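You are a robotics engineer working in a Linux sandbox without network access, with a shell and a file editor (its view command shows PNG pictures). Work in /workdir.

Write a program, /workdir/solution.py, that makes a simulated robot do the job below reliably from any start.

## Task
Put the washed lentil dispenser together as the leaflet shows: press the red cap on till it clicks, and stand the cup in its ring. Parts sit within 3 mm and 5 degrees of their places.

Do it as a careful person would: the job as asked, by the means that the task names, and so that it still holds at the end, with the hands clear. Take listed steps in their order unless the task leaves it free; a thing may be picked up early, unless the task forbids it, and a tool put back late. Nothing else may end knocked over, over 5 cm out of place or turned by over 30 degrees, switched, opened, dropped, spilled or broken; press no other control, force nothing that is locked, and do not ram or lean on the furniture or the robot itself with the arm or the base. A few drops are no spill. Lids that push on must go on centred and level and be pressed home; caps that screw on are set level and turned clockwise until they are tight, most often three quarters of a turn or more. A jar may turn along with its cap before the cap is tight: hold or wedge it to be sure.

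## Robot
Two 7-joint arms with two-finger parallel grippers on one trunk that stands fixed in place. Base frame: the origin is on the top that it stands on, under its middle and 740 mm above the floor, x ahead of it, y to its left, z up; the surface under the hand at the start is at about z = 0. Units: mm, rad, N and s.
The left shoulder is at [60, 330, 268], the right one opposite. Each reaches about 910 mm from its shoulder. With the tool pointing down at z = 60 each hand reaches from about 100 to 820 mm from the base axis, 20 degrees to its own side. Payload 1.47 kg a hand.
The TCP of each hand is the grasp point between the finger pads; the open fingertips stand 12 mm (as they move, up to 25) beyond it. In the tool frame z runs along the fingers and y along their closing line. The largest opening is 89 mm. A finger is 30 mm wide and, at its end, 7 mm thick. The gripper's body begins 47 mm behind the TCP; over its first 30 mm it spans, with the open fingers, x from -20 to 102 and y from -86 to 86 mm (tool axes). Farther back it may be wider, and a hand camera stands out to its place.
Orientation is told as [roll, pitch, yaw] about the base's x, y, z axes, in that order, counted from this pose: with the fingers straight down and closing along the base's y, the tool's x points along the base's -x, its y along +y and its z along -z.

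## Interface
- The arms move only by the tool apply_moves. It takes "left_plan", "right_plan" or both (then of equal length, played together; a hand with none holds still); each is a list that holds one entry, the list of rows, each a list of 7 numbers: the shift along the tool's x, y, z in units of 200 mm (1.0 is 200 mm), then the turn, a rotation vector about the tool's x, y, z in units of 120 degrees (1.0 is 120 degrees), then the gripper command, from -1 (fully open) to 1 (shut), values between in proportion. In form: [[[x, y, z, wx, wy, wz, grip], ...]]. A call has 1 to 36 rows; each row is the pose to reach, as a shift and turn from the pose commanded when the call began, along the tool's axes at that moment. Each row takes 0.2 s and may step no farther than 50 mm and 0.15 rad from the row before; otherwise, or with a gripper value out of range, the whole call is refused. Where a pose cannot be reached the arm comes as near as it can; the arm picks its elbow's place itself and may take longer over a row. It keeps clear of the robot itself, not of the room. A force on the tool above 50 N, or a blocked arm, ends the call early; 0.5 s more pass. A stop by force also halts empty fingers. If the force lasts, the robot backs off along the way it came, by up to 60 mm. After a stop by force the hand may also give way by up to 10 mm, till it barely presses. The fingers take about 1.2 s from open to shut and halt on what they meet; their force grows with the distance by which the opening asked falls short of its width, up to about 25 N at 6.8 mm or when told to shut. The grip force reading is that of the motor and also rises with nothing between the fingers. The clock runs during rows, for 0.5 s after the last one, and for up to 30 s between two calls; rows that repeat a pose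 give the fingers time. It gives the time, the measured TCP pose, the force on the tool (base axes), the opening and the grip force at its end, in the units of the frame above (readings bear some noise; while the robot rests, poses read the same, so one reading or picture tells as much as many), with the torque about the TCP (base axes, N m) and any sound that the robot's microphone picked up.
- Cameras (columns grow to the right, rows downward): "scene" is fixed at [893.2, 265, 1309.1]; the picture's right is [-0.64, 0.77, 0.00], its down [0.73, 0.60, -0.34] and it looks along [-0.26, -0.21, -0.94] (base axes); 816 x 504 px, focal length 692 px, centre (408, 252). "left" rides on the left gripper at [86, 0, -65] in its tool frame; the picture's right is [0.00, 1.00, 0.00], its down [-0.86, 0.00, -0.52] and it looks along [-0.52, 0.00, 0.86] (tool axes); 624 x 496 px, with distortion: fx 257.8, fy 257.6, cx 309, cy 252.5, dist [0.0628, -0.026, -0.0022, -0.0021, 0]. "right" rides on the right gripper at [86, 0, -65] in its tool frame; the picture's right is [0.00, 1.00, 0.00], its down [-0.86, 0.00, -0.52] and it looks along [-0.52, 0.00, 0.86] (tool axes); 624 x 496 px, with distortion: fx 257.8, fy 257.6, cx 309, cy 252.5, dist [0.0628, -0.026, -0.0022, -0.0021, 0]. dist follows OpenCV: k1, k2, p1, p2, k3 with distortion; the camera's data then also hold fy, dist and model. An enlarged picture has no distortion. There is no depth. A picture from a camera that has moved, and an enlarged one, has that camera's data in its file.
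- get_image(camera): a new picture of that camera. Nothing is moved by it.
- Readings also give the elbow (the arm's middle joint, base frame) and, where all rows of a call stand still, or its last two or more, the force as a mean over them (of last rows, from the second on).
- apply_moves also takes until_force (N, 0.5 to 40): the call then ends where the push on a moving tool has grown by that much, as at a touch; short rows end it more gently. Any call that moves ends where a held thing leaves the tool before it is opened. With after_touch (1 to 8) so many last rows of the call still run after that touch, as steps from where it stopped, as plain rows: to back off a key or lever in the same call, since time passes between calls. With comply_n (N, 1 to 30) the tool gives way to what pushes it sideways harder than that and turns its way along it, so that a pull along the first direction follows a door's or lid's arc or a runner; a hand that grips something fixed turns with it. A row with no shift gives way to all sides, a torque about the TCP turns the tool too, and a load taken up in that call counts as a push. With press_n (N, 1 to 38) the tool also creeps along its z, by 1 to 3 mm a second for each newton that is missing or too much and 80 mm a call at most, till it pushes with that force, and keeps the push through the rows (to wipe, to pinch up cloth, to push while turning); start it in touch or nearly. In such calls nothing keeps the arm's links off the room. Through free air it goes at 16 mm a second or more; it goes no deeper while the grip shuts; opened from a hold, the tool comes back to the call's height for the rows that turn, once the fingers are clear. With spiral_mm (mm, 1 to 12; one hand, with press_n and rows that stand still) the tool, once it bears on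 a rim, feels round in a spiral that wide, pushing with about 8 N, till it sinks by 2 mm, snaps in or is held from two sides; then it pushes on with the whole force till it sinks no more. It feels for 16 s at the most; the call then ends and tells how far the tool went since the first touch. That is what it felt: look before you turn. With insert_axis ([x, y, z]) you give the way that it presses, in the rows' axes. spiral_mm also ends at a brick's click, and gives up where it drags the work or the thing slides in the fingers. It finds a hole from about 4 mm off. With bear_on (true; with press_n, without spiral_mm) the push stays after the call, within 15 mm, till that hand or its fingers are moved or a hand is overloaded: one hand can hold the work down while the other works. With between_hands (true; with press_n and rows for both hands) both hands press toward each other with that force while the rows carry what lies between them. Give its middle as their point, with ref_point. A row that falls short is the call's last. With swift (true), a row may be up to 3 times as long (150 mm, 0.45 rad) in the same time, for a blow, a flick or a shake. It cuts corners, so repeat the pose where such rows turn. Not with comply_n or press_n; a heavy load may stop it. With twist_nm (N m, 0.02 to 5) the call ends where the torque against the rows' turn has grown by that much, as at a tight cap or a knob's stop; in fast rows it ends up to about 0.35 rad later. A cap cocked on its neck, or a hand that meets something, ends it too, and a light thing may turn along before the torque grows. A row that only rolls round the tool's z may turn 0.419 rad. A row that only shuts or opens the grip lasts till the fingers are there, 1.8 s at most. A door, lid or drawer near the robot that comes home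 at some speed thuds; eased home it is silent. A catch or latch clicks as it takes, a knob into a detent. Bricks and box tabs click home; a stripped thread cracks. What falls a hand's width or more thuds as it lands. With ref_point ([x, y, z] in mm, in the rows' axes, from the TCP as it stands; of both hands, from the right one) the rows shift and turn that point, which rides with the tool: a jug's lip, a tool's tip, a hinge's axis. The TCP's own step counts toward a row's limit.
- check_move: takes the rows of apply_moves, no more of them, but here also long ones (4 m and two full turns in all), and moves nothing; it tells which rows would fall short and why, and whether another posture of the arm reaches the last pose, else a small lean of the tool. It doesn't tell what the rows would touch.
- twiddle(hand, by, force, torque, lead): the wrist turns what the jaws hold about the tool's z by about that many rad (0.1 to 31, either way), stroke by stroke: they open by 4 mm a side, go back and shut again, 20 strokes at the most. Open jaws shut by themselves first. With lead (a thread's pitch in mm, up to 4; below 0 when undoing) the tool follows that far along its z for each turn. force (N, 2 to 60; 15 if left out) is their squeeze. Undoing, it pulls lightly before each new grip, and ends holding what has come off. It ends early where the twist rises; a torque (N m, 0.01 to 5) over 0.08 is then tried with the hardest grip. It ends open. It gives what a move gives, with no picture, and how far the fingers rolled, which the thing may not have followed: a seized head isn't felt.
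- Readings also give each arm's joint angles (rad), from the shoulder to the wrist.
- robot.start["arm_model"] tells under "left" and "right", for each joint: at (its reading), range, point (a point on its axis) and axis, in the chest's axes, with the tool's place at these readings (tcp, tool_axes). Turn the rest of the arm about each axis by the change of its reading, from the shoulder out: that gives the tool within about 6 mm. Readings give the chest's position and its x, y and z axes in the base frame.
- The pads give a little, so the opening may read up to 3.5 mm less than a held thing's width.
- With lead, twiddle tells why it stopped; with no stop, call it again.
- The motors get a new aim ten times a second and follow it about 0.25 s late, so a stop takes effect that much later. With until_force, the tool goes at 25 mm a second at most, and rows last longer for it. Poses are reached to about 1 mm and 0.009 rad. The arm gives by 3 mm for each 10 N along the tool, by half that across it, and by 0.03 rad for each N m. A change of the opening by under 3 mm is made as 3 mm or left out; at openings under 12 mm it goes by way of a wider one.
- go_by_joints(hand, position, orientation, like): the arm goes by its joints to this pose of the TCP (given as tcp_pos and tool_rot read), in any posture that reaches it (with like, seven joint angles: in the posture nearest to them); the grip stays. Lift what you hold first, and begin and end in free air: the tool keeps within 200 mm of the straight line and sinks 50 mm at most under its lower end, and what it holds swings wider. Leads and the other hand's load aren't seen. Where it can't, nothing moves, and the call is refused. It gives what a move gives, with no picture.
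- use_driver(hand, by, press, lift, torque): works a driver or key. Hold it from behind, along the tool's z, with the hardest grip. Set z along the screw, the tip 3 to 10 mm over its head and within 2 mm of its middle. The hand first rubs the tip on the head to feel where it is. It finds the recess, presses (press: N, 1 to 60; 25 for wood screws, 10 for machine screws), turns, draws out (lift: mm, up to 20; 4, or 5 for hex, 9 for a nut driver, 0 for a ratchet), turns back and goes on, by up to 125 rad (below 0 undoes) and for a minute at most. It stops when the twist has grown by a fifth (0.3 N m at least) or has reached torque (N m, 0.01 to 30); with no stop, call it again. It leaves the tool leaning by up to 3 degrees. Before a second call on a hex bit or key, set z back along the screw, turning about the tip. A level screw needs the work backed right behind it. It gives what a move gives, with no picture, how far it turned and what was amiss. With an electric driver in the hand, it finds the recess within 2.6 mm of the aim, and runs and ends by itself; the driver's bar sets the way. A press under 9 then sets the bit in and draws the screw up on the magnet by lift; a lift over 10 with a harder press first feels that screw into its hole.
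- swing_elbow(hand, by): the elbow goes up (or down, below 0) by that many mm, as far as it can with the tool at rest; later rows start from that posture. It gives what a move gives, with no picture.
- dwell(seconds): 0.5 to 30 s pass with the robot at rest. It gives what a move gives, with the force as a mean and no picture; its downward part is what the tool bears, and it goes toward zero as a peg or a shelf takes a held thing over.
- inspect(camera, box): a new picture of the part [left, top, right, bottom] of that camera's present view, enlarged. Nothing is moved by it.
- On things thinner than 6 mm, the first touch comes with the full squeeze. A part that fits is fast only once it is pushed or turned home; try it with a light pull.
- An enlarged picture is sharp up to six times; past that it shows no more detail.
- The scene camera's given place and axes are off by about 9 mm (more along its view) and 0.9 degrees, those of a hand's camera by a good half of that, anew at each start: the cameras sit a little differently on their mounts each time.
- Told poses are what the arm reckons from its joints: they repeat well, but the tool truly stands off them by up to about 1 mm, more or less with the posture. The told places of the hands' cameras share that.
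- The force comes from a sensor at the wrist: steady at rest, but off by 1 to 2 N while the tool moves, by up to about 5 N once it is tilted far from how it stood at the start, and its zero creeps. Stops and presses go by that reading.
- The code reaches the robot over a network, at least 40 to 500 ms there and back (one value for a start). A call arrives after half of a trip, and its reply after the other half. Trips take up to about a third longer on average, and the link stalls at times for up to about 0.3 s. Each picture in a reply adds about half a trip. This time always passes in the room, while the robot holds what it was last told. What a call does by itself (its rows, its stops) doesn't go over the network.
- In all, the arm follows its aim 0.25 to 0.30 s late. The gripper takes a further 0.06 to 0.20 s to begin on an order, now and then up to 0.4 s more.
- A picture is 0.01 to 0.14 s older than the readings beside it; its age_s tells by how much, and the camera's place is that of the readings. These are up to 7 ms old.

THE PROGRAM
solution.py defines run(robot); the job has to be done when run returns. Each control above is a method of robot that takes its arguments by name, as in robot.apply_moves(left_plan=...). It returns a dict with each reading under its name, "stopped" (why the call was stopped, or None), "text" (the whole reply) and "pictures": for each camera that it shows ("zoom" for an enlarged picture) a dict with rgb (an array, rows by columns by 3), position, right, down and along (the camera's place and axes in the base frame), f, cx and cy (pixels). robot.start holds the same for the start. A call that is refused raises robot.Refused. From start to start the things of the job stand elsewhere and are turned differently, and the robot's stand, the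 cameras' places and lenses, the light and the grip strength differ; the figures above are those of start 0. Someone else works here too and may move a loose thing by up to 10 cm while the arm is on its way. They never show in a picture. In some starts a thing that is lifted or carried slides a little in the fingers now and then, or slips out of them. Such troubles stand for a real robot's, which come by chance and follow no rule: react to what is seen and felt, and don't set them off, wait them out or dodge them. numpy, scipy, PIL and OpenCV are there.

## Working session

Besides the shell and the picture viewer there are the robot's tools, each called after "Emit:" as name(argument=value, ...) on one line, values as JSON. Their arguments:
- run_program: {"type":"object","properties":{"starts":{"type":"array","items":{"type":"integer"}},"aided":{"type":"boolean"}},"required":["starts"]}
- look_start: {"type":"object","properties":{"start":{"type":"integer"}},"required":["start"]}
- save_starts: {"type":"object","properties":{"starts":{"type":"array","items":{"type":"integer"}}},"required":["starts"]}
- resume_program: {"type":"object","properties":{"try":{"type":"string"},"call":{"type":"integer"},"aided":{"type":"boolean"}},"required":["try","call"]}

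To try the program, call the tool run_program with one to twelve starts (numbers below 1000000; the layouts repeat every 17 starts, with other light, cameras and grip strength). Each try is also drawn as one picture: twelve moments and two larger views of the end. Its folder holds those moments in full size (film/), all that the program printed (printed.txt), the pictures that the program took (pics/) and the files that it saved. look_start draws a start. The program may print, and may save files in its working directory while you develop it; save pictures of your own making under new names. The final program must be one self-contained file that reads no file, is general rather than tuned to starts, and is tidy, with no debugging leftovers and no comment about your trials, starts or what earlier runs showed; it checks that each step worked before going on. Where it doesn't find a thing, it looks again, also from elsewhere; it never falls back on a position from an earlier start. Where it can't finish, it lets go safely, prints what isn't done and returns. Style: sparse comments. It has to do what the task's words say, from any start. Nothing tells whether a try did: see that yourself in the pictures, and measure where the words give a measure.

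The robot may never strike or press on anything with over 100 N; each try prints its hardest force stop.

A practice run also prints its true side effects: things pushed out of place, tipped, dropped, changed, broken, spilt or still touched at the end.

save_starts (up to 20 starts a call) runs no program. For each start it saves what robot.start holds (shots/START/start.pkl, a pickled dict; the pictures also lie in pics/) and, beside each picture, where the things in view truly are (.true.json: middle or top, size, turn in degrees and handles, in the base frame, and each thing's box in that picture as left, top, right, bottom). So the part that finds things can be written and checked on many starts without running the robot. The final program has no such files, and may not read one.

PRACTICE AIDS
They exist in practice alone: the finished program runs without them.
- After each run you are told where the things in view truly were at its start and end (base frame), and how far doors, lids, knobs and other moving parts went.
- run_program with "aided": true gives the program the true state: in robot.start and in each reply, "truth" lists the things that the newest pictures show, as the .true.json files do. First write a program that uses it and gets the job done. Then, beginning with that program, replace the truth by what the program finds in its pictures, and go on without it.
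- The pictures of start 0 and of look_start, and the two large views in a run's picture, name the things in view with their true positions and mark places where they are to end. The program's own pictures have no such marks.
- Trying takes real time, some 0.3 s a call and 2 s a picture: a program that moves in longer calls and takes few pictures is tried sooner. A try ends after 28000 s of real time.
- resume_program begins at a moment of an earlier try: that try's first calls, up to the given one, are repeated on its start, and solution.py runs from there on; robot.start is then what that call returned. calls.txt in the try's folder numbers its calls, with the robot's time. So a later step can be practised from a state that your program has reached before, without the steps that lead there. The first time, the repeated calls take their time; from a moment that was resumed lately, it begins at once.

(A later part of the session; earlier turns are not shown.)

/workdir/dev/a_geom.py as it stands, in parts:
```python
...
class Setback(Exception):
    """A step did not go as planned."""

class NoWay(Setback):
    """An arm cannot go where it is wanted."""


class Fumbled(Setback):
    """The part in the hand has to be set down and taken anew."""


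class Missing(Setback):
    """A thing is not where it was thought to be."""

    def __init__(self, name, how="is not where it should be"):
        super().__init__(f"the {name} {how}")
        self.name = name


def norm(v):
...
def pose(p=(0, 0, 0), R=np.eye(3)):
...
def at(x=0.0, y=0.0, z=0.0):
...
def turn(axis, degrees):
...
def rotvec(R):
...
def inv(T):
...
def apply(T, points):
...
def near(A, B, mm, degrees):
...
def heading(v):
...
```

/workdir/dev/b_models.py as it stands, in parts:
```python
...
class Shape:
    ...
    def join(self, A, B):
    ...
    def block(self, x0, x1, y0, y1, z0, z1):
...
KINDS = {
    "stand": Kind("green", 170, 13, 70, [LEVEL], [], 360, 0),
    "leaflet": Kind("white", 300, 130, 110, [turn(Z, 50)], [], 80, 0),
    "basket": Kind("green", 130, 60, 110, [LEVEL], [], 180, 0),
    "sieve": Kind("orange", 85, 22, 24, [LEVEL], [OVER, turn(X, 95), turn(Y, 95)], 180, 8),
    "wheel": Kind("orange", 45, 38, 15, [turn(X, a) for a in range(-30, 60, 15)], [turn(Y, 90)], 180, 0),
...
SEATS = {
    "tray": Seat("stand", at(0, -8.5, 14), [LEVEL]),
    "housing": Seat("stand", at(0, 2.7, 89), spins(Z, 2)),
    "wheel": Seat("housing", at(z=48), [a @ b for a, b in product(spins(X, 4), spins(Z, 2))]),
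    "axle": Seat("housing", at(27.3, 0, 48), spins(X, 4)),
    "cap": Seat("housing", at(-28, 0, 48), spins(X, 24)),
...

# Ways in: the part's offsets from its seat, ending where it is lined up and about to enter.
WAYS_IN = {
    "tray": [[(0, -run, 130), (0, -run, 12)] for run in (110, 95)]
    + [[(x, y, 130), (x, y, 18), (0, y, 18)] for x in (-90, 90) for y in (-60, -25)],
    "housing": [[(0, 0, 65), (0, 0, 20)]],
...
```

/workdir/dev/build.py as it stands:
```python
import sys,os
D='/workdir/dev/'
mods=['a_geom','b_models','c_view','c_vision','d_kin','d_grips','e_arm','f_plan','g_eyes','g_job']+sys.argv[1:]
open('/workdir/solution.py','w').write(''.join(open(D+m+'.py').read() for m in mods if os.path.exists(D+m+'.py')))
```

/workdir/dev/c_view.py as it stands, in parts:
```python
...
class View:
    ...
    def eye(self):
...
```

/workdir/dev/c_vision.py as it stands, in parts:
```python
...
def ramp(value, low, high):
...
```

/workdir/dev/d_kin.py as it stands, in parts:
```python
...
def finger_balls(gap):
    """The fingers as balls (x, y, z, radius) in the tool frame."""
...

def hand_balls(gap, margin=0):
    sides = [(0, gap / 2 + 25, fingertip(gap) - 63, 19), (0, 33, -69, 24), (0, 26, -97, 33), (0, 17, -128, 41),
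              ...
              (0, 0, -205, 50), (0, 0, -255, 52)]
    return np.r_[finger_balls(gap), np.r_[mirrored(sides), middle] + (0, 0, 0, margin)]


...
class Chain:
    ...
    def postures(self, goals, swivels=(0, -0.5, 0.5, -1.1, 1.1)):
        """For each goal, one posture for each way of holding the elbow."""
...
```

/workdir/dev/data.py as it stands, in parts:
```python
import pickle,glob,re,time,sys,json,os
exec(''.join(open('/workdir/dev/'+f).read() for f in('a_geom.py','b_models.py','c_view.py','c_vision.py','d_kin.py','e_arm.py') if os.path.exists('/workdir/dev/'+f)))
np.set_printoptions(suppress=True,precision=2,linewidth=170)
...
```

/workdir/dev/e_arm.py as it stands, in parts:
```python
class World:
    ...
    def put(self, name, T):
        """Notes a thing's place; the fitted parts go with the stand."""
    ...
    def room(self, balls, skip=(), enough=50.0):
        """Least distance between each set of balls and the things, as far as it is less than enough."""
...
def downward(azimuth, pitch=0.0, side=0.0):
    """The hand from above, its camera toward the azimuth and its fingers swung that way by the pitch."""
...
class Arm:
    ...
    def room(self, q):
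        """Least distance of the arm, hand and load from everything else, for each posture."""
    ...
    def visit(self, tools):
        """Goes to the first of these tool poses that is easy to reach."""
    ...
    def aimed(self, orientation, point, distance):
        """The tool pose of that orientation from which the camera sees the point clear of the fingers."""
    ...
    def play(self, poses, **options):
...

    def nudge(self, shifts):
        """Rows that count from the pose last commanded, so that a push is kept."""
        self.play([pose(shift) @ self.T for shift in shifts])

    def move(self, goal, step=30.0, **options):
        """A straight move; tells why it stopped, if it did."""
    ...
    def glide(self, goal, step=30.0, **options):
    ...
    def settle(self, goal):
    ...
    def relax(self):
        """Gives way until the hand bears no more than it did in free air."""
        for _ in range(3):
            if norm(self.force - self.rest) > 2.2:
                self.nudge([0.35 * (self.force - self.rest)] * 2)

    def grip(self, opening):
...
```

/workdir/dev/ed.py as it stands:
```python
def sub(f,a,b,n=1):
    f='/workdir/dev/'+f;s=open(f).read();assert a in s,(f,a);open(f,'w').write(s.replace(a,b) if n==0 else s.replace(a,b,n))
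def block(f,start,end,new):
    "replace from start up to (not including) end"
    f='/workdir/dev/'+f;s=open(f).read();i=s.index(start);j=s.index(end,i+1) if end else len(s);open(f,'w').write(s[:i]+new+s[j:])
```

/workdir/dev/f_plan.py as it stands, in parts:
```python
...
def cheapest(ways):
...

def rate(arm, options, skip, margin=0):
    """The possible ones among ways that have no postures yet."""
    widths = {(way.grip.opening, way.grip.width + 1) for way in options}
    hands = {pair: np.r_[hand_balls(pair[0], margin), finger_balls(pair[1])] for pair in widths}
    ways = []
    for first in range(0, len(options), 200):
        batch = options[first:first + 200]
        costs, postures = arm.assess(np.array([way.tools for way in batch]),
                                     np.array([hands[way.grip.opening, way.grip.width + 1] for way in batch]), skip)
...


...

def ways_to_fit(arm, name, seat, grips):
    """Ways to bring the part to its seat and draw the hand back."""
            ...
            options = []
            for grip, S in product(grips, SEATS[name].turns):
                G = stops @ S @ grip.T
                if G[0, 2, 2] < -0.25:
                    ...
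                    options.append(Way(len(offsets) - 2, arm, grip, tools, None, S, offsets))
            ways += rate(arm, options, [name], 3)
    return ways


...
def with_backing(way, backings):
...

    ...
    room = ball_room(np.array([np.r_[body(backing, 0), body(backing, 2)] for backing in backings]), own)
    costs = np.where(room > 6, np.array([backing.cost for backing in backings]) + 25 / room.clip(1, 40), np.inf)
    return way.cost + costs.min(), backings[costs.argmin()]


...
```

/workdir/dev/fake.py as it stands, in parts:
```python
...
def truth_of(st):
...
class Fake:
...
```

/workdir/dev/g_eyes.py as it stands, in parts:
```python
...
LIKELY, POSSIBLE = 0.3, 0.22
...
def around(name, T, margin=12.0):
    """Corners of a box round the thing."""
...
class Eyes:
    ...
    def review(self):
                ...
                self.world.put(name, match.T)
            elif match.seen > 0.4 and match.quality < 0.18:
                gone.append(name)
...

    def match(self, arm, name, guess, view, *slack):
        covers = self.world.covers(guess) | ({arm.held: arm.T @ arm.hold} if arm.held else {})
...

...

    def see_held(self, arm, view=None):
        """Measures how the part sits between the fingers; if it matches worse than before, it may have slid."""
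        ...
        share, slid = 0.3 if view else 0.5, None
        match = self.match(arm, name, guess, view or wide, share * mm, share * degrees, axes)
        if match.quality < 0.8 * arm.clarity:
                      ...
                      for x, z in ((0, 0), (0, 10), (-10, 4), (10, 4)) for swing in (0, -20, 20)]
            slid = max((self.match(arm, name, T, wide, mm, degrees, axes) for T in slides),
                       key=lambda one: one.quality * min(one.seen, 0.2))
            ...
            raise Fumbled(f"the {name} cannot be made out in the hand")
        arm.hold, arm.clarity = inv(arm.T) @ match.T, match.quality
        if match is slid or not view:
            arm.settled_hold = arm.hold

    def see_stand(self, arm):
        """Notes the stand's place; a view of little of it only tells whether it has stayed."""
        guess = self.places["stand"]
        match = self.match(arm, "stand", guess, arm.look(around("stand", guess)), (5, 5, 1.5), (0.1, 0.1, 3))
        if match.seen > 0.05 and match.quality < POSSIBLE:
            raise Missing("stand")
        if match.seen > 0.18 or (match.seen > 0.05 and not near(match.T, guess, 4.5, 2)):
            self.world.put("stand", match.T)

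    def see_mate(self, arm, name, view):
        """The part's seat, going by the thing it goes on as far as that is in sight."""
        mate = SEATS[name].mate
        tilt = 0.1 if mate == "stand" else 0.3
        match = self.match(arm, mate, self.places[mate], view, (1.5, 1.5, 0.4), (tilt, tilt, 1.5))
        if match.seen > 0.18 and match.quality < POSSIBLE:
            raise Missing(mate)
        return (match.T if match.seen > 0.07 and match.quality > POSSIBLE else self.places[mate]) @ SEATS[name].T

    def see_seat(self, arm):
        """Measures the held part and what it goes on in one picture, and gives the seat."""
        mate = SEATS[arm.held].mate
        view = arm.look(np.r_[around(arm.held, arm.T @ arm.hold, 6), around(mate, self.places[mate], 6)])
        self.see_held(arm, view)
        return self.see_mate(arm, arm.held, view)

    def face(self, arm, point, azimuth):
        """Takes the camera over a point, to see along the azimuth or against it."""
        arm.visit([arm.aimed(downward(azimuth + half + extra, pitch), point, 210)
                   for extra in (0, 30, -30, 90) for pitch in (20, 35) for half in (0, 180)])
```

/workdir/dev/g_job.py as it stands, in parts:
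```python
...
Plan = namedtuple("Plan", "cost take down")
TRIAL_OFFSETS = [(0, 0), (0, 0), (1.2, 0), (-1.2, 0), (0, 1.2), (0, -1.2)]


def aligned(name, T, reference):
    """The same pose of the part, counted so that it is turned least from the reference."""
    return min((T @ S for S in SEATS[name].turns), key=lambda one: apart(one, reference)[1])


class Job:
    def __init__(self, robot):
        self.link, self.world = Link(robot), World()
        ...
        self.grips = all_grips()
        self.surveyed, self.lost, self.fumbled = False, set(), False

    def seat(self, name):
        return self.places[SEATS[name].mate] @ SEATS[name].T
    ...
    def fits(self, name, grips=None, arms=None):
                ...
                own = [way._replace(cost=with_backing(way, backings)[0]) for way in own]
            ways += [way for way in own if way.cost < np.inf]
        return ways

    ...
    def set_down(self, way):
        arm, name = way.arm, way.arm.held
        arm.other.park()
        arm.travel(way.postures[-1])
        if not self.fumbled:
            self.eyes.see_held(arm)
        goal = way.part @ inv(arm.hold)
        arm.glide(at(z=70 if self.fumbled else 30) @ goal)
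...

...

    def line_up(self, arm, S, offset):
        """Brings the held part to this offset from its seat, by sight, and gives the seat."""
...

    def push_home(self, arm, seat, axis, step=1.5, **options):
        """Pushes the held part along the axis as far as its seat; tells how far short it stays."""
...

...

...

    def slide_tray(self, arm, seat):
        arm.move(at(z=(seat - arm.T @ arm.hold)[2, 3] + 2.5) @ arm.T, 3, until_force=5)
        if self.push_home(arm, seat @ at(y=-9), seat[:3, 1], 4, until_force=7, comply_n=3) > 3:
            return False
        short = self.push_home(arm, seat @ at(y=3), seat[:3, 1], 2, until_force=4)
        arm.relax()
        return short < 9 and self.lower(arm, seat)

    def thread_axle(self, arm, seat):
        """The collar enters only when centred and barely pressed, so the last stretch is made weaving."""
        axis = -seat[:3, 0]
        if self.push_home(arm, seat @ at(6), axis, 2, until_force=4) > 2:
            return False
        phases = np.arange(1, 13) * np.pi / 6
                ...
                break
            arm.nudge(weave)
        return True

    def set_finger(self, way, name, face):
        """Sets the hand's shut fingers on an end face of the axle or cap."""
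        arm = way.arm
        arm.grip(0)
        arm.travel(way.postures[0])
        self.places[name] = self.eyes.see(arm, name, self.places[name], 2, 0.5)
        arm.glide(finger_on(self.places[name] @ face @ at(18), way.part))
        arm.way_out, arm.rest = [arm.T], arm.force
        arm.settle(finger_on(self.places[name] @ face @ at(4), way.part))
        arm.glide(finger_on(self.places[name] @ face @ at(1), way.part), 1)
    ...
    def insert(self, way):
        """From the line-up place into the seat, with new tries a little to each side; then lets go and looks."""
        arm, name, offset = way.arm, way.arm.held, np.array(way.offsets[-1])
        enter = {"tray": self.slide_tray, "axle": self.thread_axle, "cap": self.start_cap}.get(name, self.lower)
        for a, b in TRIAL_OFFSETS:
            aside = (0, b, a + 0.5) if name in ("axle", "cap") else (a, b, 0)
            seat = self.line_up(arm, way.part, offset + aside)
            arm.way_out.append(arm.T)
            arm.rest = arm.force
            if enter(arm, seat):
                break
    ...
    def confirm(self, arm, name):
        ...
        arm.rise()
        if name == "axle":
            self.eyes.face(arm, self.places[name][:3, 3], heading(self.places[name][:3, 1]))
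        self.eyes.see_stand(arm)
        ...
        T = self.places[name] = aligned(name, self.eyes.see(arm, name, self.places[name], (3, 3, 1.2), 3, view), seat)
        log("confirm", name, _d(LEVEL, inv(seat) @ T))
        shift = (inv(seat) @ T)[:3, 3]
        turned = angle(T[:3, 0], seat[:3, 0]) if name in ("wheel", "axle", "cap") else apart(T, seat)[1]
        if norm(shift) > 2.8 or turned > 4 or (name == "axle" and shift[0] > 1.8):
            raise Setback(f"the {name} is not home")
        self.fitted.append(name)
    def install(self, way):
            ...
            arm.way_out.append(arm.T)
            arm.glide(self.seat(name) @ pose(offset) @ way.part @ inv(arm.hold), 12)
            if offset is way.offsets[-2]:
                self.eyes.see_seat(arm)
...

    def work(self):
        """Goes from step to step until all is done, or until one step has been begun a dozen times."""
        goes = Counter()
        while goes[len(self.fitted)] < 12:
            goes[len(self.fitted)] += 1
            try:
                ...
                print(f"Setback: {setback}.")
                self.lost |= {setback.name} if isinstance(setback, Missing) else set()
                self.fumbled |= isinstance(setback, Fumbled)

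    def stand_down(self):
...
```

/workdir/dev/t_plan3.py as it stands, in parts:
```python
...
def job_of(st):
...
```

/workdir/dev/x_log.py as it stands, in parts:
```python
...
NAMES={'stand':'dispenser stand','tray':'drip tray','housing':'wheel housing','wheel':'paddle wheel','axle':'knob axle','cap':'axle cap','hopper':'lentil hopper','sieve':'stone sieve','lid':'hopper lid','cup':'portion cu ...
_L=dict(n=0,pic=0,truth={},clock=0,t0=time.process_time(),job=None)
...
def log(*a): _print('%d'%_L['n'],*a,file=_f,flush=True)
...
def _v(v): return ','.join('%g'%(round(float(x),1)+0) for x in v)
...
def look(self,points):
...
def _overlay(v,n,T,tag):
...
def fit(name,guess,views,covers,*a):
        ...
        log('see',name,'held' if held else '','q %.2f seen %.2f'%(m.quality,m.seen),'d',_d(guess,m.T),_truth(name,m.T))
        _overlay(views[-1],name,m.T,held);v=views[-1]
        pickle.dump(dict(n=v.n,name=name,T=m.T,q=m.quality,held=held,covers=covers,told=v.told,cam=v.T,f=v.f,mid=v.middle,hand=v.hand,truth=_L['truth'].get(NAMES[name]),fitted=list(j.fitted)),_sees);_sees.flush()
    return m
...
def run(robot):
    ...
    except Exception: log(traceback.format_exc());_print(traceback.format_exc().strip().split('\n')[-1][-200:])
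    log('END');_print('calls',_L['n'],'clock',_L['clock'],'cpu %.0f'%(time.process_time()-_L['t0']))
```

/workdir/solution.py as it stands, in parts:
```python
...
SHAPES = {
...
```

```bash
cd /workdir/dev; cat > _e.py <<'EOF'
from ed import *
# --- exceptions
block('a_geom.py','class NoWay','class Missing','''class Fumbled(Setback):
    """The part in the hand has to be set down and taken anew."""


class NoWay(Fumbled):
    """An arm cannot go where it is wanted."""


''')
# --- ways in
sub('b_models.py','''    "tray": [[(0, -run, 130), (0, -run, 12)] for run in (110, 95)]
    + [[(x, y, 130), (x, y, 18), (0, y, 18)] for''','''    "tray": [[(0, -run, 130), (0, -run, 14)] for run in (110, 95)]
    + [[(x, y, 130), (x, y, 22), (0, y, 22)] for''')
sub('b_models.py','# Ways in:','''# The tray swivels in the grip, so it is led in with its far end tipped down on the base.
TIPPED = at(0, -50, 18) @ turn(X, -5) @ at(0, 50, -18)

# Ways in:''')
sub('f_plan.py','''def rate(arm, options, skip, margin=0):''','''def rate(arm, options, skip, margins=(0, 0)):''')
sub('f_plan.py','hand_balls(pair[0], margin)','hand_balls(pair[0], *margins)')
sub('f_plan.py','''            for grip, S in product(grips, SEATS[name].turns):
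                G = stops''','''            for grip, S in product(grips, [TIPPED] if name == "tray" else SEATS[name].turns):
                G = stops''')
sub('f_plan.py','ways += rate(arm, options, [name], 3)','ways += rate(arm, options, [name], (3, 2.4 * (name in ("tray", "cup"))))')
sub('d_kin.py','def hand_balls(gap, margin=0):','def hand_balls(gap, margin=0, finger_margin=0):')
sub('d_kin.py','np.r_[finger_balls(gap), np.r_[mirrored','np.r_[finger_balls(gap) + (0, 0, 0, finger_margin), np.r_[mirrored')
sub('f_plan.py','''    costs = np.where(room > 6, np.array([backing.cost for backing in backings]) + 25 / room.clip(1, 40), np.inf)
    return way.cost + costs.min(), backings[costs.argmin()]''','''    costs = np.where(room > 6, np.array([backing.cost for backing in backings]) + 25 / room.clip(1, 40), np.inf)
    crossing = 4 * ramp((backings[0].tools[2] - way.tools[2])[1, 3] * way.arm.outward, 30, 80)
    return way.cost + costs.min() + crossing, backings[costs.argmin()]''')
sub('e_arm.py','norm(self.force - self.rest) > 2.2','norm(self.force - self.rest) > 1.6')

# --- eyes
block('g_eyes.py','    def match(self','    def see_held','''    def match(self, arm, name, guess, views, *slack):
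        covers = self.world.covers(guess) | ({arm.held: arm.T @ arm.hold} if arm.held else {})
        return fit(name, guess, views, covers, *slack)

    def see(self, arm, name, guess, mm, degrees, views=None):
        """The pose of a thing that should be near the guess."""
        match = self.match(arm, name, guess, views or [arm.look(around(name, guess))], mm, degrees)
        if match.quality < 0.7 * KINDS[name].sure:
            raise Missing(name)
        return match.T

''')
sub('g_eyes.py','match = self.match(arm, name, guess, view or wide, share','match = self.match(arm, name, guess, [view or wide], share')
sub('g_eyes.py','self.match(arm, name, T, wide, mm','self.match(arm, name, T, [wide], mm')
block('g_eyes.py','        arm.hold, arm.clarity = inv(arm.T)',None,'''        arm.hold, arm.clarity = inv(arm.T) @ match.T, match.quality
        if match is slid or not view:
            arm.settled_hold = arm.hold
        if match is slid and not near(match.T, guess, 4, 4):
            raise Setback(f"the {name} has slid in the fingers")

    def see_stand(self, arm, views=None):
        """Notes the stand's place; a view of little of it, or from low down, only tells whether it has stayed."""
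        guess = self.places["stand"]
        views = views or [arm.look(around("stand", guess))]
        match = self.match(arm, "stand", guess, views, (5, 5, 0.7), (0.1, 0.1, 3))
        if match.seen > 0.05 and (match.quality < POSSIBLE or not near(match.T, guess, 10, 4)):
            raise Missing("stand")
        if match.seen > 0.15 and views[0].eye[2] > STEEP:
            self.world.put("stand", match.T)

    def see_mate(self, arm, name, views):
        """The part's seat, going by the thing it goes on as far as that is in plain view."""
        mate = SEATS[name].mate
        tilt, least = (0.1, 0.15) if mate == "stand" else (0.3, 0.07)
        match = self.match(arm, mate, self.places[mate], views, (1.5, 1.5, 0.4), (tilt, tilt, 1.5))
        if match.seen > 0.18 and match.quality < POSSIBLE:
            raise Missing(mate)
        plain = match.seen > least and match.quality > POSSIBLE and (mate != "stand" or views[0].eye[2] > STEEP)
        return (match.T if plain else self.places[mate]) @ SEATS[name].T

    def see_seat(self, arm):
        """Measures the held part and what it goes on in one picture, and gives the seat."""
        mate = SEATS[arm.held].mate
        view = arm.look(np.r_[around(arm.held, arm.T @ arm.hold, 6), around(mate, self.places[mate], 6)])
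        self.see_held(arm, view)
        return self.see_mate(arm, arm.held, [view])

    def face(self, arm, T, bearings, pitches, distances):
        """Aims the camera at a part from one of these bearings in its own frame."""
        arm.visit([arm.aimed(downward(heading(T[:3, 0]) + bearing, pitch), T[:3, 3], distance)
                   for bearing, pitch, distance in product(bearings, pitches, distances)])

    def look_over(self, arm, name):
        """Pictures of a part that has been let go, with what it sits on."""
        T, mate, views = self.places[name], SEATS[name].mate, []
        if name in ("tray", "cup"):
            for side in (-1, 1):
                self.face(arm, T, side * np.array([45, 70, 25, 95, 0, 120]) - 90, (-5, 8), (310, 370))
                views.append(arm.look(around("stand", self.places["stand"])))
        elif name == "axle":
            self.face(arm, T, (90, -90, 120, -60, 60, -120, 0, 180), (20, 35), (210,))
        self.see_stand(arm, views)
        return views or [arm.look(np.r_[around(name, T), around(mate, self.places[mate], 4)])]
''')
sub('g_eyes.py','STAR = ','STEEP = 200\nSTAR = ')
sub('g_eyes.py','elif match.seen > 0.4 and match.quality < 0.18:','elif match.seen > 0.4 and match.quality < 0.18 and not (name == "wheel" and "axle" in names):')

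# --- job
block('g_job.py','TRIAL_OFFSETS =','\n\n\ndef aligned','TRIALS = [(0, 0, 0), (0, 0, 3.5), (0, 0, -3.5), (1.2, 0, 0), (-1.2, 0, 0), (0, 1.2, 0), (0, -1.2, 0)]')
sub('g_job.py','''class Job:
''','''def roll_of(name, T, seat):
    return np.degrees(rotvec((inv(seat) @ aligned(name, T, seat))[:3, :3])[0])


class Job:
''')
sub('g_job.py','''False, set(), False
''','''False, set(), False
        self.fumbles, self.checks = Counter(), Counter()
''')
sub('g_job.py','ways += [way for way in own if way.cost < np.inf]','ways += [way._replace(cost=way.cost + 3 * self.fumbles[arm, name]) for way in own if way.cost < np.inf]')
block('g_job.py','    def line_up','    def push_home','''    def line_up(self, arm, place):
        """Brings the held part to this place, counted from its seat, by sight, and gives the seat."""
        for _ in range(3):
            seat = self.eyes.see_seat(arm)
            there = near(arm.T @ arm.hold, seat @ place, 1, 0.7)
            arm.settle(seat @ place @ inv(arm.hold))
            if there:
                break
        return seat

''')
block('g_job.py','    def slide_tray','    def thread_axle','''    def slide_tray(self, arm, seat):
        """Weaves the tray down between the rails and slides it to its stop."""
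        arm.hold = arm.hold @ inv(TIPPED)
        drop, shares = (arm.T @ arm.hold - seat)[2, 3] - 3, np.arange(1, 37) / 36
        arm.nudge(np.outer(1.6 * np.sin(8 * np.pi * shares), seat[:3, 0]) - np.outer(drop * shares, Z), until_force=10)
        if self.push_home(arm, seat @ at(y=-9), seat[:3, 1], 4, until_force=8, comply_n=3) > 10:
            raise Fumbled("the tray does not go in")
        self.push_home(arm, seat @ at(y=3), seat[:3, 1], 2, until_force=5)
        arm.relax()
        arm.move(at(z=-2.5) @ arm.T, 1.5, until_force=4)
        return True

''')
sub('g_job.py','''            arm.nudge(weave)
        return True
''','''            arm.nudge(weave)
        arm.relax()
        self.square_wheel(arm, seat)
        return True

    def square_wheel(self, arm, seat):
        """The wheel has play on the axle; rocking the knob leaves both of them straight."""
        roll = roll_of("axle", arm.T @ arm.hold, seat)
        rolls = np.r_[np.linspace(0, 5 - roll, 5), np.linspace(5, -5, 6) - roll, np.linspace(-5, 0, 3) - roll]
        axle = arm.T @ arm.hold
        arm.play([axle @ turn(X, degrees) @ inv(arm.hold) for degrees in rolls])
''')
sub('e_arm.py','''    def nudge(self, shifts):''','''    def nudge(self, shifts, **options):''')
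sub('e_arm.py','''self.play([pose(shift) @ self.T for shift in shifts])''','''self.play([pose(shift) @ self.T for shift in shifts], **options)''')
sub('g_job.py','''        for a, b in TRIAL_OFFSETS:
            aside = (0, b, a + 0.5) if name in ("axle", "cap") else (a, b, 0)
            seat = self.line_up(arm, way.part, offset + aside)
''','''        for a, b, roll in TRIALS:
            change = at(0, b, a + 0.5) if name in ("axle", "cap") else at(a, b, 0)
            if name == "axle":
                change = change @ turn(X, roll + roll_of("wheel", self.places["wheel"], self.seat("wheel")))
            seat = self.line_up(arm, pose(way.offsets[-1]) @ change @ way.part)
''')
sub('g_job.py','arm, name, offset = way.arm, way.arm.held, np.array(way.offsets[-1])','arm, name = way.arm, way.arm.held')
block('g_job.py','        if name == "axle":\n            self.eyes.face','        log("confirm"','''        views = self.eyes.look_over(arm, name)
        seat = self.eyes.see_mate(arm, name, views)
        self.places[SEATS[name].mate] = seat @ inv(SEATS[name].T)
        T = self.places[name] = aligned(name, self.eyes.see(arm, name, self.places[name], (3, 3, 1.2), 3, views), seat)
''')
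sub('g_job.py','''        if norm(shift) > 2.8 or turned > 4 or (name == "axle" and shift[0] > 1.8):
''','''        self.checks[name] += 1
        loose = name == "cup" and self.checks[name] < 3 and norm(shift[:2]) > 1.7
        if norm(shift) > 2.8 or turned > 4 or loose or (name == "axle" and shift[0] > 1.8):
''')
sub('g_job.py','''way.part @ inv(arm.hold), 12)
''','''way.part @ inv(arm.hold), 12, **gently)
''')
sub('g_job.py','''            arm.way_out.append(arm.T)
            arm.glide(self.seat(name)''','''            arm.way_out.append(arm.T)
            gently = {} if offset is way.offsets[0] else {"until_force": 8}
            arm.glide(self.seat(name)''')
sub('g_job.py','''way.postures[-1])
            way.arm.glide(pose(self.seat''','''way.postures[-1])
            if name == "cup":
                way.arm.hold, way.arm.pinch = inv(way.arm.T) @ part, way.grip._replace(blind=True)
            way.arm.glide(pose(self.seat''')
sub('g_job.py','''                self.lost |= {setback.name} if isinstance(setback, Missing) else set()
                self.fumbled |= isinstance(setback, Fumbled)
''','''                self.take_note(setback)
''')
sub('g_job.py','''    def work(self):''','''    def take_note(self, setback):
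        if isinstance(setback, Missing):
            self.lost.add(setback.name)
        for arm in self.arms:
            if arm.held and isinstance(setback, Fumbled):
                self.fumbled = True
                self.fumbles[arm, arm.held] += 1
                self.lost.add("stand")

    def work(self):''')
sub('x_log.py','''        _overlay(views[-1],name,m.T,held);v=views[-1]
''','''        [_overlay(v,name,m.T,held) for v in views];v=views[-1]
''')
EOF
python _e.py && python build.py && export OMP_NUM_THREADS=1 OPENBLAS_NUM_THREADS=1 && cat > t_plan4.py <<'EOF'
from t_plan3 import *
for st in map(int,sys.argv[2:]):
    j,tr=job_of(st);out=[];t=time.time()
    for n in SEATS:
        if n in sys.argv[1].split(','):
            fits=j.fits(n);b=cheapest(fits)
            if b: out.append('%s %d fit %.1f%s%s %s'%(n,len(fits),b.cost,b.arm.side[0],' blind'*int(b.grip.blind),b.offsets[0][:2]))
            else: out.append(n+' NO FIT')
        j.places[n]=j.seat(n);j.fitted.append(n)
        if n in('tray','cup') and n in sys.argv[1].split(',') and b:
            arm=b.arm;fk=j.link.robot;bs=[]
            fk.set(arm.other.side,arm.other.home);fk.set(arm.side,b.postures[-1]);j.link.reading.update(fk.r);fk.r['text']='';fk.r['stopped']=None
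            T=j.places[n]
            for side in(-1,1):
                try:
                    j.eyes.face(arm,T,side*np.array([45,70,25,95,0,120])-90,(-5,8),(310,370))
                    e=apply(inv(T),(arm.T@arm.mount)[:3,3]);bs.append('%d/%d'%((heading(e)+270)%360-180,e[2]+T[2,3]))
                except Setback as e: bs.append('NONE')
            out.append(' '.join(bs));fk.set(arm.side,arm.home);j.link.reading.update(fk.r)
    print(st,'yaw',tr['dispenser stand']['yaw'],' | '.join(out),'%.0fs'%(time.time()-t),flush=True)
EOF
(python t_plan4.py tray,cup,cap 0 1 2 3 4 5 6 7 8 > /tmp/a.txt 2>&1 & python t_plan4.py tray,cup,cap 9 10 11 12 13 14 15 16 > /tmp/b.txt 2>&1; wait); cat /tmp/a.txt /tmp/b.txt
```

```text
0 yaw 115.0 tray 86 fit 0.4l (0, -95) | -45/296 44/296 | cap 320 fit 1.6r (-22, 0) | cup 14 fit 1.6l (75, -35) | -45/354 44/354 54s
1 yaw -31.0 tray 150 fit 0.4l (0, -95) | -44/296 45/296 | cap 492 fit 1.7l (-22, 0) | cup 62 fit 1.6l (90, 0) | -44/354 45/354 48s
2 yaw 48.0 tray 112 fit 0.4r (0, -95) | -45/296 44/296 | cap 477 fit 1.7r (-22, 0) | cup 51 fit 1.6r (-75, -35) | -45/354 44/354 58s
3 yaw -180.0 tray 70 fit 1.1l (0, -95) | -44/296 45/296 | cap 392 fit 1.7l (-22, 0) | cup 78 fit 1.5l (75, -35) | -44/354 45/354 51s
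4 yaw 66.0 tray 28 fit 0.8r (0, -95) | -45/295 44/295 | cap 377 fit 1.6r (-22, 0) | cup 2 fit 2.8r blind (-90, 0) | -45/354 44/354 49s
5 yaw 87.0 tray 64 fit 0.5l (0, -95) | -45/295 44/295 | cap 320 fit 1.6r (-22, 0) | cup 4 fit 2.7l blind (75, -35) | -45/354 44/354 53s
6 yaw -138.0 tray 20 fit 1.1r (0, -95) | -45/296 44/296 | cap 528 fit 1.7l (-22, 0) | cup 22 fit 1.6r (-90, 0) | -45/354 44/354 52s
7 yaw -143.0 tray 72 fit 1.2r (0, -95) | -45/296 44/296 | cap 393 fit 1.6l (-22, 0) | cup 74 fit 1.6r (90, 0) | -45/354 44/354 44s
8 yaw 42.0 tray 80 fit 0.4r (0, -95) | -45/296 44/296 | cap 392 fit 1.8r (-22, 0) | cup 22 fit 1.6r (-90, 0) | -45/354 44/380 38s
9 yaw 97.0 tray 84 fit 0.4r (0, -95) | -44/296 45/296 | cap 343 fit 1.6r (-22, 0) | cup 16 fit 1.7r (-75, -35) | -44/354 45/354 55s
10 yaw 19.0 tray 160 fit 0.4r (0, -95) | -45/295 44/295 | cap 574 fit 1.6r (-22, 0) | cup 59 fit 1.5r (-90, 0) | -45/354 44/354 46s
11 yaw -144.0 tray 112 fit 0.4r (0, -95) | -45/296 44/296 | cap 481 fit 1.6l (-22, 0) | cup 62 fit 1.6r (90, 0) | -45/354 44/354 62s
12 yaw 57.0 tray 64 fit 0.5r (0, -95) | -44/295 45/295 | cap 363 fit 1.6r (-22, 0) | cup 14 fit 1.6r (-75, -35) | -44/354 45/354 50s
13 yaw -160.0 tray 14 fit 1.4l (-90, -25) | -45/296 44/296 | cap 482 fit 1.6l (-22, 0) | cup 27 fit 1.6l (-75, -35) | -45/354 44/354 43s
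14 yaw 60.0 tray 77 fit 0.4r (0, -95) | -45/296 44/296 | cap 357 fit 1.6r (-22, 0) | cup 14 fit 1.6r (-75, -35) | -45/354 44/354 45s
15 yaw -8.0 tray 117 fit 1.4l (90, -25) | -44/296 45/296 | cap 568 fit 1.6l (-22, 0) | cup 86 fit 1.6r (90, 0) | -44/354 45/354 43s
16 yaw -158.0 tray 114 fit 0.4r (0, -95) | -45/296 44/296 | cap 437 fit 1.6l (-22, 0) | cup 74 fit 1.6r (90, 0) | -45/354 44/354 51s
```

```bash
cd /workdir/dev; export OMP_NUM_THREADS=1 OPENBLAS_NUM_THREADS=1; cat > t_grid.py <<'EOF'
from t_plan3 import *
if sys.argv[1]=='pos':
    for st in range(17):
        tr=truth_of(st);f=Fake(st);print(st,tr['dispenser stand']['centre'][:2],tr['dispenser stand']['yaw'],'leaf',tr['dispenser leaflet']['centre'][:2],tr['dispenser leaflet']['yaw'],np.round(f.start['chest position']))
else:
    j,tr=job_of(int(sys.argv[2]));n=sys.argv[1]
    for k in list(j.places):
        if k not in('room','unseen','leaflet'): del j.places[k]
    for xy in eval(sys.argv[3]):
        out=[]
        for yaw in eval(sys.argv[4]):
            j.fitted.clear();j.places['stand']=at(*xy)@turn(Z,yaw)
            for m in SEATS: j.places.pop(m,None)
            for m in SEATS:
                if m==n: break
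                j.places[m]=j.seat(m);j.fitted.append(m)
            fits=j.fits(n);b=cheapest(fits)
            out.append('%d:%d%s'%(yaw,len(fits),'b' if b and b.grip.blind else ''))
        print(xy,' '.join(out),flush=True)
EOF
python t_grid.py pos
```

```text
0 [485.0, -23.0] 115.0 leaf [194.0, 27.0] 82.0 [  0.  -0. 268.]
1 [453.0, 51.0] -31.0 leaf [209.0, 18.0] 85.0 [ -0.   0. 268.]
2 [451.0, -66.0] 48.0 leaf [165.0, -40.0] 92.0 [  0.  -0. 268.]
3 [515.0, -96.0] -180.0 leaf [195.0, -35.0] 87.0 [ -0.   0. 268.]
4 [548.0, -44.0] 66.0 leaf [208.0, -33.0] 93.0 [ -0.  -0. 268.]
5 [482.0, 11.0] 87.0 leaf [183.0, -12.0] 92.0 [ -0.  -0. 268.]
6 [392.0, -36.0] -138.0 leaf [162.0, -26.0] 91.0 [  0.   0. 268.]
7 [512.0, -74.0] -143.0 leaf [203.0, -44.0] 90.0 [  0.  -0. 268.]
8 [542.0, 36.0] 42.0 leaf [185.0, -27.0] 93.0 [ -0.   0. 268.]
9 [464.0, -79.0] 97.0 leaf [193.0, -38.0] 93.0 [  0.   0. 268.]
10 [471.0, 48.0] 19.0 leaf [194.0, -13.0] 90.0 [ -0.   0. 268.]
11 [461.0, -77.0] -144.0 leaf [182.0, -42.0] 84.0 [  0.  -0. 268.]
12 [529.0, -8.0] 57.0 leaf [185.0, -50.0] 95.0 [  0.   0. 268.]
13 [439.0, 47.0] -160.0 leaf [205.0, -23.0] 88.0 [  0.   0. 268.]
14 [498.0, 34.0] 60.0 leaf [195.0, 34.0] 86.0 [ -0.   0. 268.]
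15 [449.0, 52.0] -8.0 leaf [199.0, 21.0] 103.0 [ -0.   0. 268.]
16 [464.0, 12.0] -158.0 leaf [192.0, -26.0] 87.0 [  0.  -0. 268.]
```

```bash
cd /workdir/dev; export OMP_NUM_THREADS=1 OPENBLAS_NUM_THREADS=1; P="[(400,0),(400,-80),(450,0),(500,0),(500,-90),(550,0),(550,-90)]"; Y="range(-180,180,22)"; (timeout 560 python t_grid.py cup 1 "$P" "$Y" > /tmp/a.txt 2>&1 & timeout 560 python t_grid.py tray 1 "$P" "$Y" > /tmp/b.txt 2>&1; wait); cat /tmp/a.txt /tmp/b.txt
```

```text
(400, 0) -180:52 -158:28 -136:0 -114:0 -92:0 -70:0 -48:0 -26:34 -4:53 18:47 40:58 62:58 84:56 106:62 128:58 150:45 172:53
(400, -80) -180:71 -158:44 -136:0 -114:0 -92:0 -70:0 -48:0 -26:22 -4:39 18:52 40:52 62:48 84:46 106:56 128:82 150:86 172:72
(450, 0) -180:65 -158:49 -136:18 -114:0 -92:0 -70:12 -48:22 -26:64 -4:67 18:54 40:52 62:38 84:22 106:25 128:47 150:53 172:59
(500, 0) -180:58 -158:68 -136:56 -114:43 -92:60 -70:54 -48:58 -26:76 -4:58 18:52 40:49 62:14 84:2b 106:6b 128:26 150:52 172:54
(500, -90) -180:82 -158:97 -136:50 -114:70 -92:68 -70:53 -48:50 -26:51 -4:52 18:52 40:50 62:28 84:7 106:0 128:18 150:59 172:76
(400, 0) -180:111 -158:43 -136:2 -114:0 -92:0 -70:0 -48:5 -26:79 -4:111 18:107 40:150 62:163 84:176 106:180 128:160 150:107 172:112
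(400, -80) -180:136 -158:43 -136:6 -114:0 -92:0 -70:0 -48:6 -26:86 -4:74 18:93 40:118 62:121 84:138 106:179 128:192 150:170 172:136
(450, 0) -180:163 -158:137 -136:29 -114:20 -92:16 -70:28 -48:45 -26:146 -4:167 18:141 40:132 62:134 84:111 106:116 128:134 150:141 172:154
(500, 0) -180:140 -158:171 -136:134 -114:89 -92:88 -70:100 -48:131 -26:172 -4:140 18:119 40:114 62:78 84:45 106:59 128:99 150:119 172:130
(500, -90) -180:196 -158:200 -136:133 -114:120 -92:108 -70:92 -48:139 -26:120 -4:106 18:102 40:102 62:90 84:61 106:52 128:97 150:153 172:188
(550, 0) -180:119 -158:162 -136:178 -114:160 -92:172 -70:180 -48:172 -26:162 -4:115 18:106 40:76 62:28 84:12 106:17 128:53 150:106 172:114
(550, -90) -180:167 -158:204 -136:172 -114:190 -92:180 -70:126 -48:142 -26:106 -4:102 18:102 40:94 62:50 84:24 106:15 128:35 150:92 172:155
```

```bash
cd /workdir/dev; cat > _e.py <<'EOF'
from ed import *
sub('f_plan.py','def ways_to_fit(arm, name, seat, grips):','def ways_to_fit(arm, name, seat, grips, finger_margin):')
sub('f_plan.py','(3, 2.4 * (name in ("tray", "cup")))','(3, finger_margin)')
sub('g_job.py','''        ways = []
        for arm in arms or self.arms:
            own = ways_to_fit(arm, name, self.seat(name), grips or self.grips[name])
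''','''        """Ways to fit the part; the fingers keep well clear of the stand's shelf unless that has led nowhere."""
        ways, margin = [], 2.4 * (name in ("tray", "cup") and self.goes[len(self.fitted)] < 6)
        for arm in arms or self.arms:
            own = ways_to_fit(arm, name, self.seat(name), grips or self.grips[name], margin)
''')
sub('g_job.py','self.fumbles, self.checks = Counter(), Counter()','self.goes, self.fumbles, self.checks = Counter(), Counter(), Counter()')
sub('g_job.py','''        goes = Counter()
        while goes[len(self.fitted)] < 12:
            goes[len(self.fitted)] += 1''','''        while self.goes[len(self.fitted)] < 14:
            self.goes[len(self.fitted)] += 1''')
sub('g_job.py','has been begun a dozen times','has been begun too often')
sub('x_log.py',"    log('END');","""    try:
        tr=_L['truth'];t=tr[NAMES['stand']];P={'stand':pose(t['centre'])@turn(Z,t['yaw'])@pose(-SHAPES['stand'].centre)};out=[]
        for n in SEATS:
            P[n]=P[SEATS[n].mate]@SEATS[n].T;out.append('%s %s'%(n,_v(apply(inv(P[n]),np.array(tr[NAMES[n]]['centre']))-SHAPES[n].centre+(0,0,.7))))
        log('TRUE',*out)
    except Exception: pass
    log('END');""")
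EOF
python _e.py && python build.py x_log && python -m pyflakes ../solution.py 2>/dev/null | head
```

```text
(no output)
```

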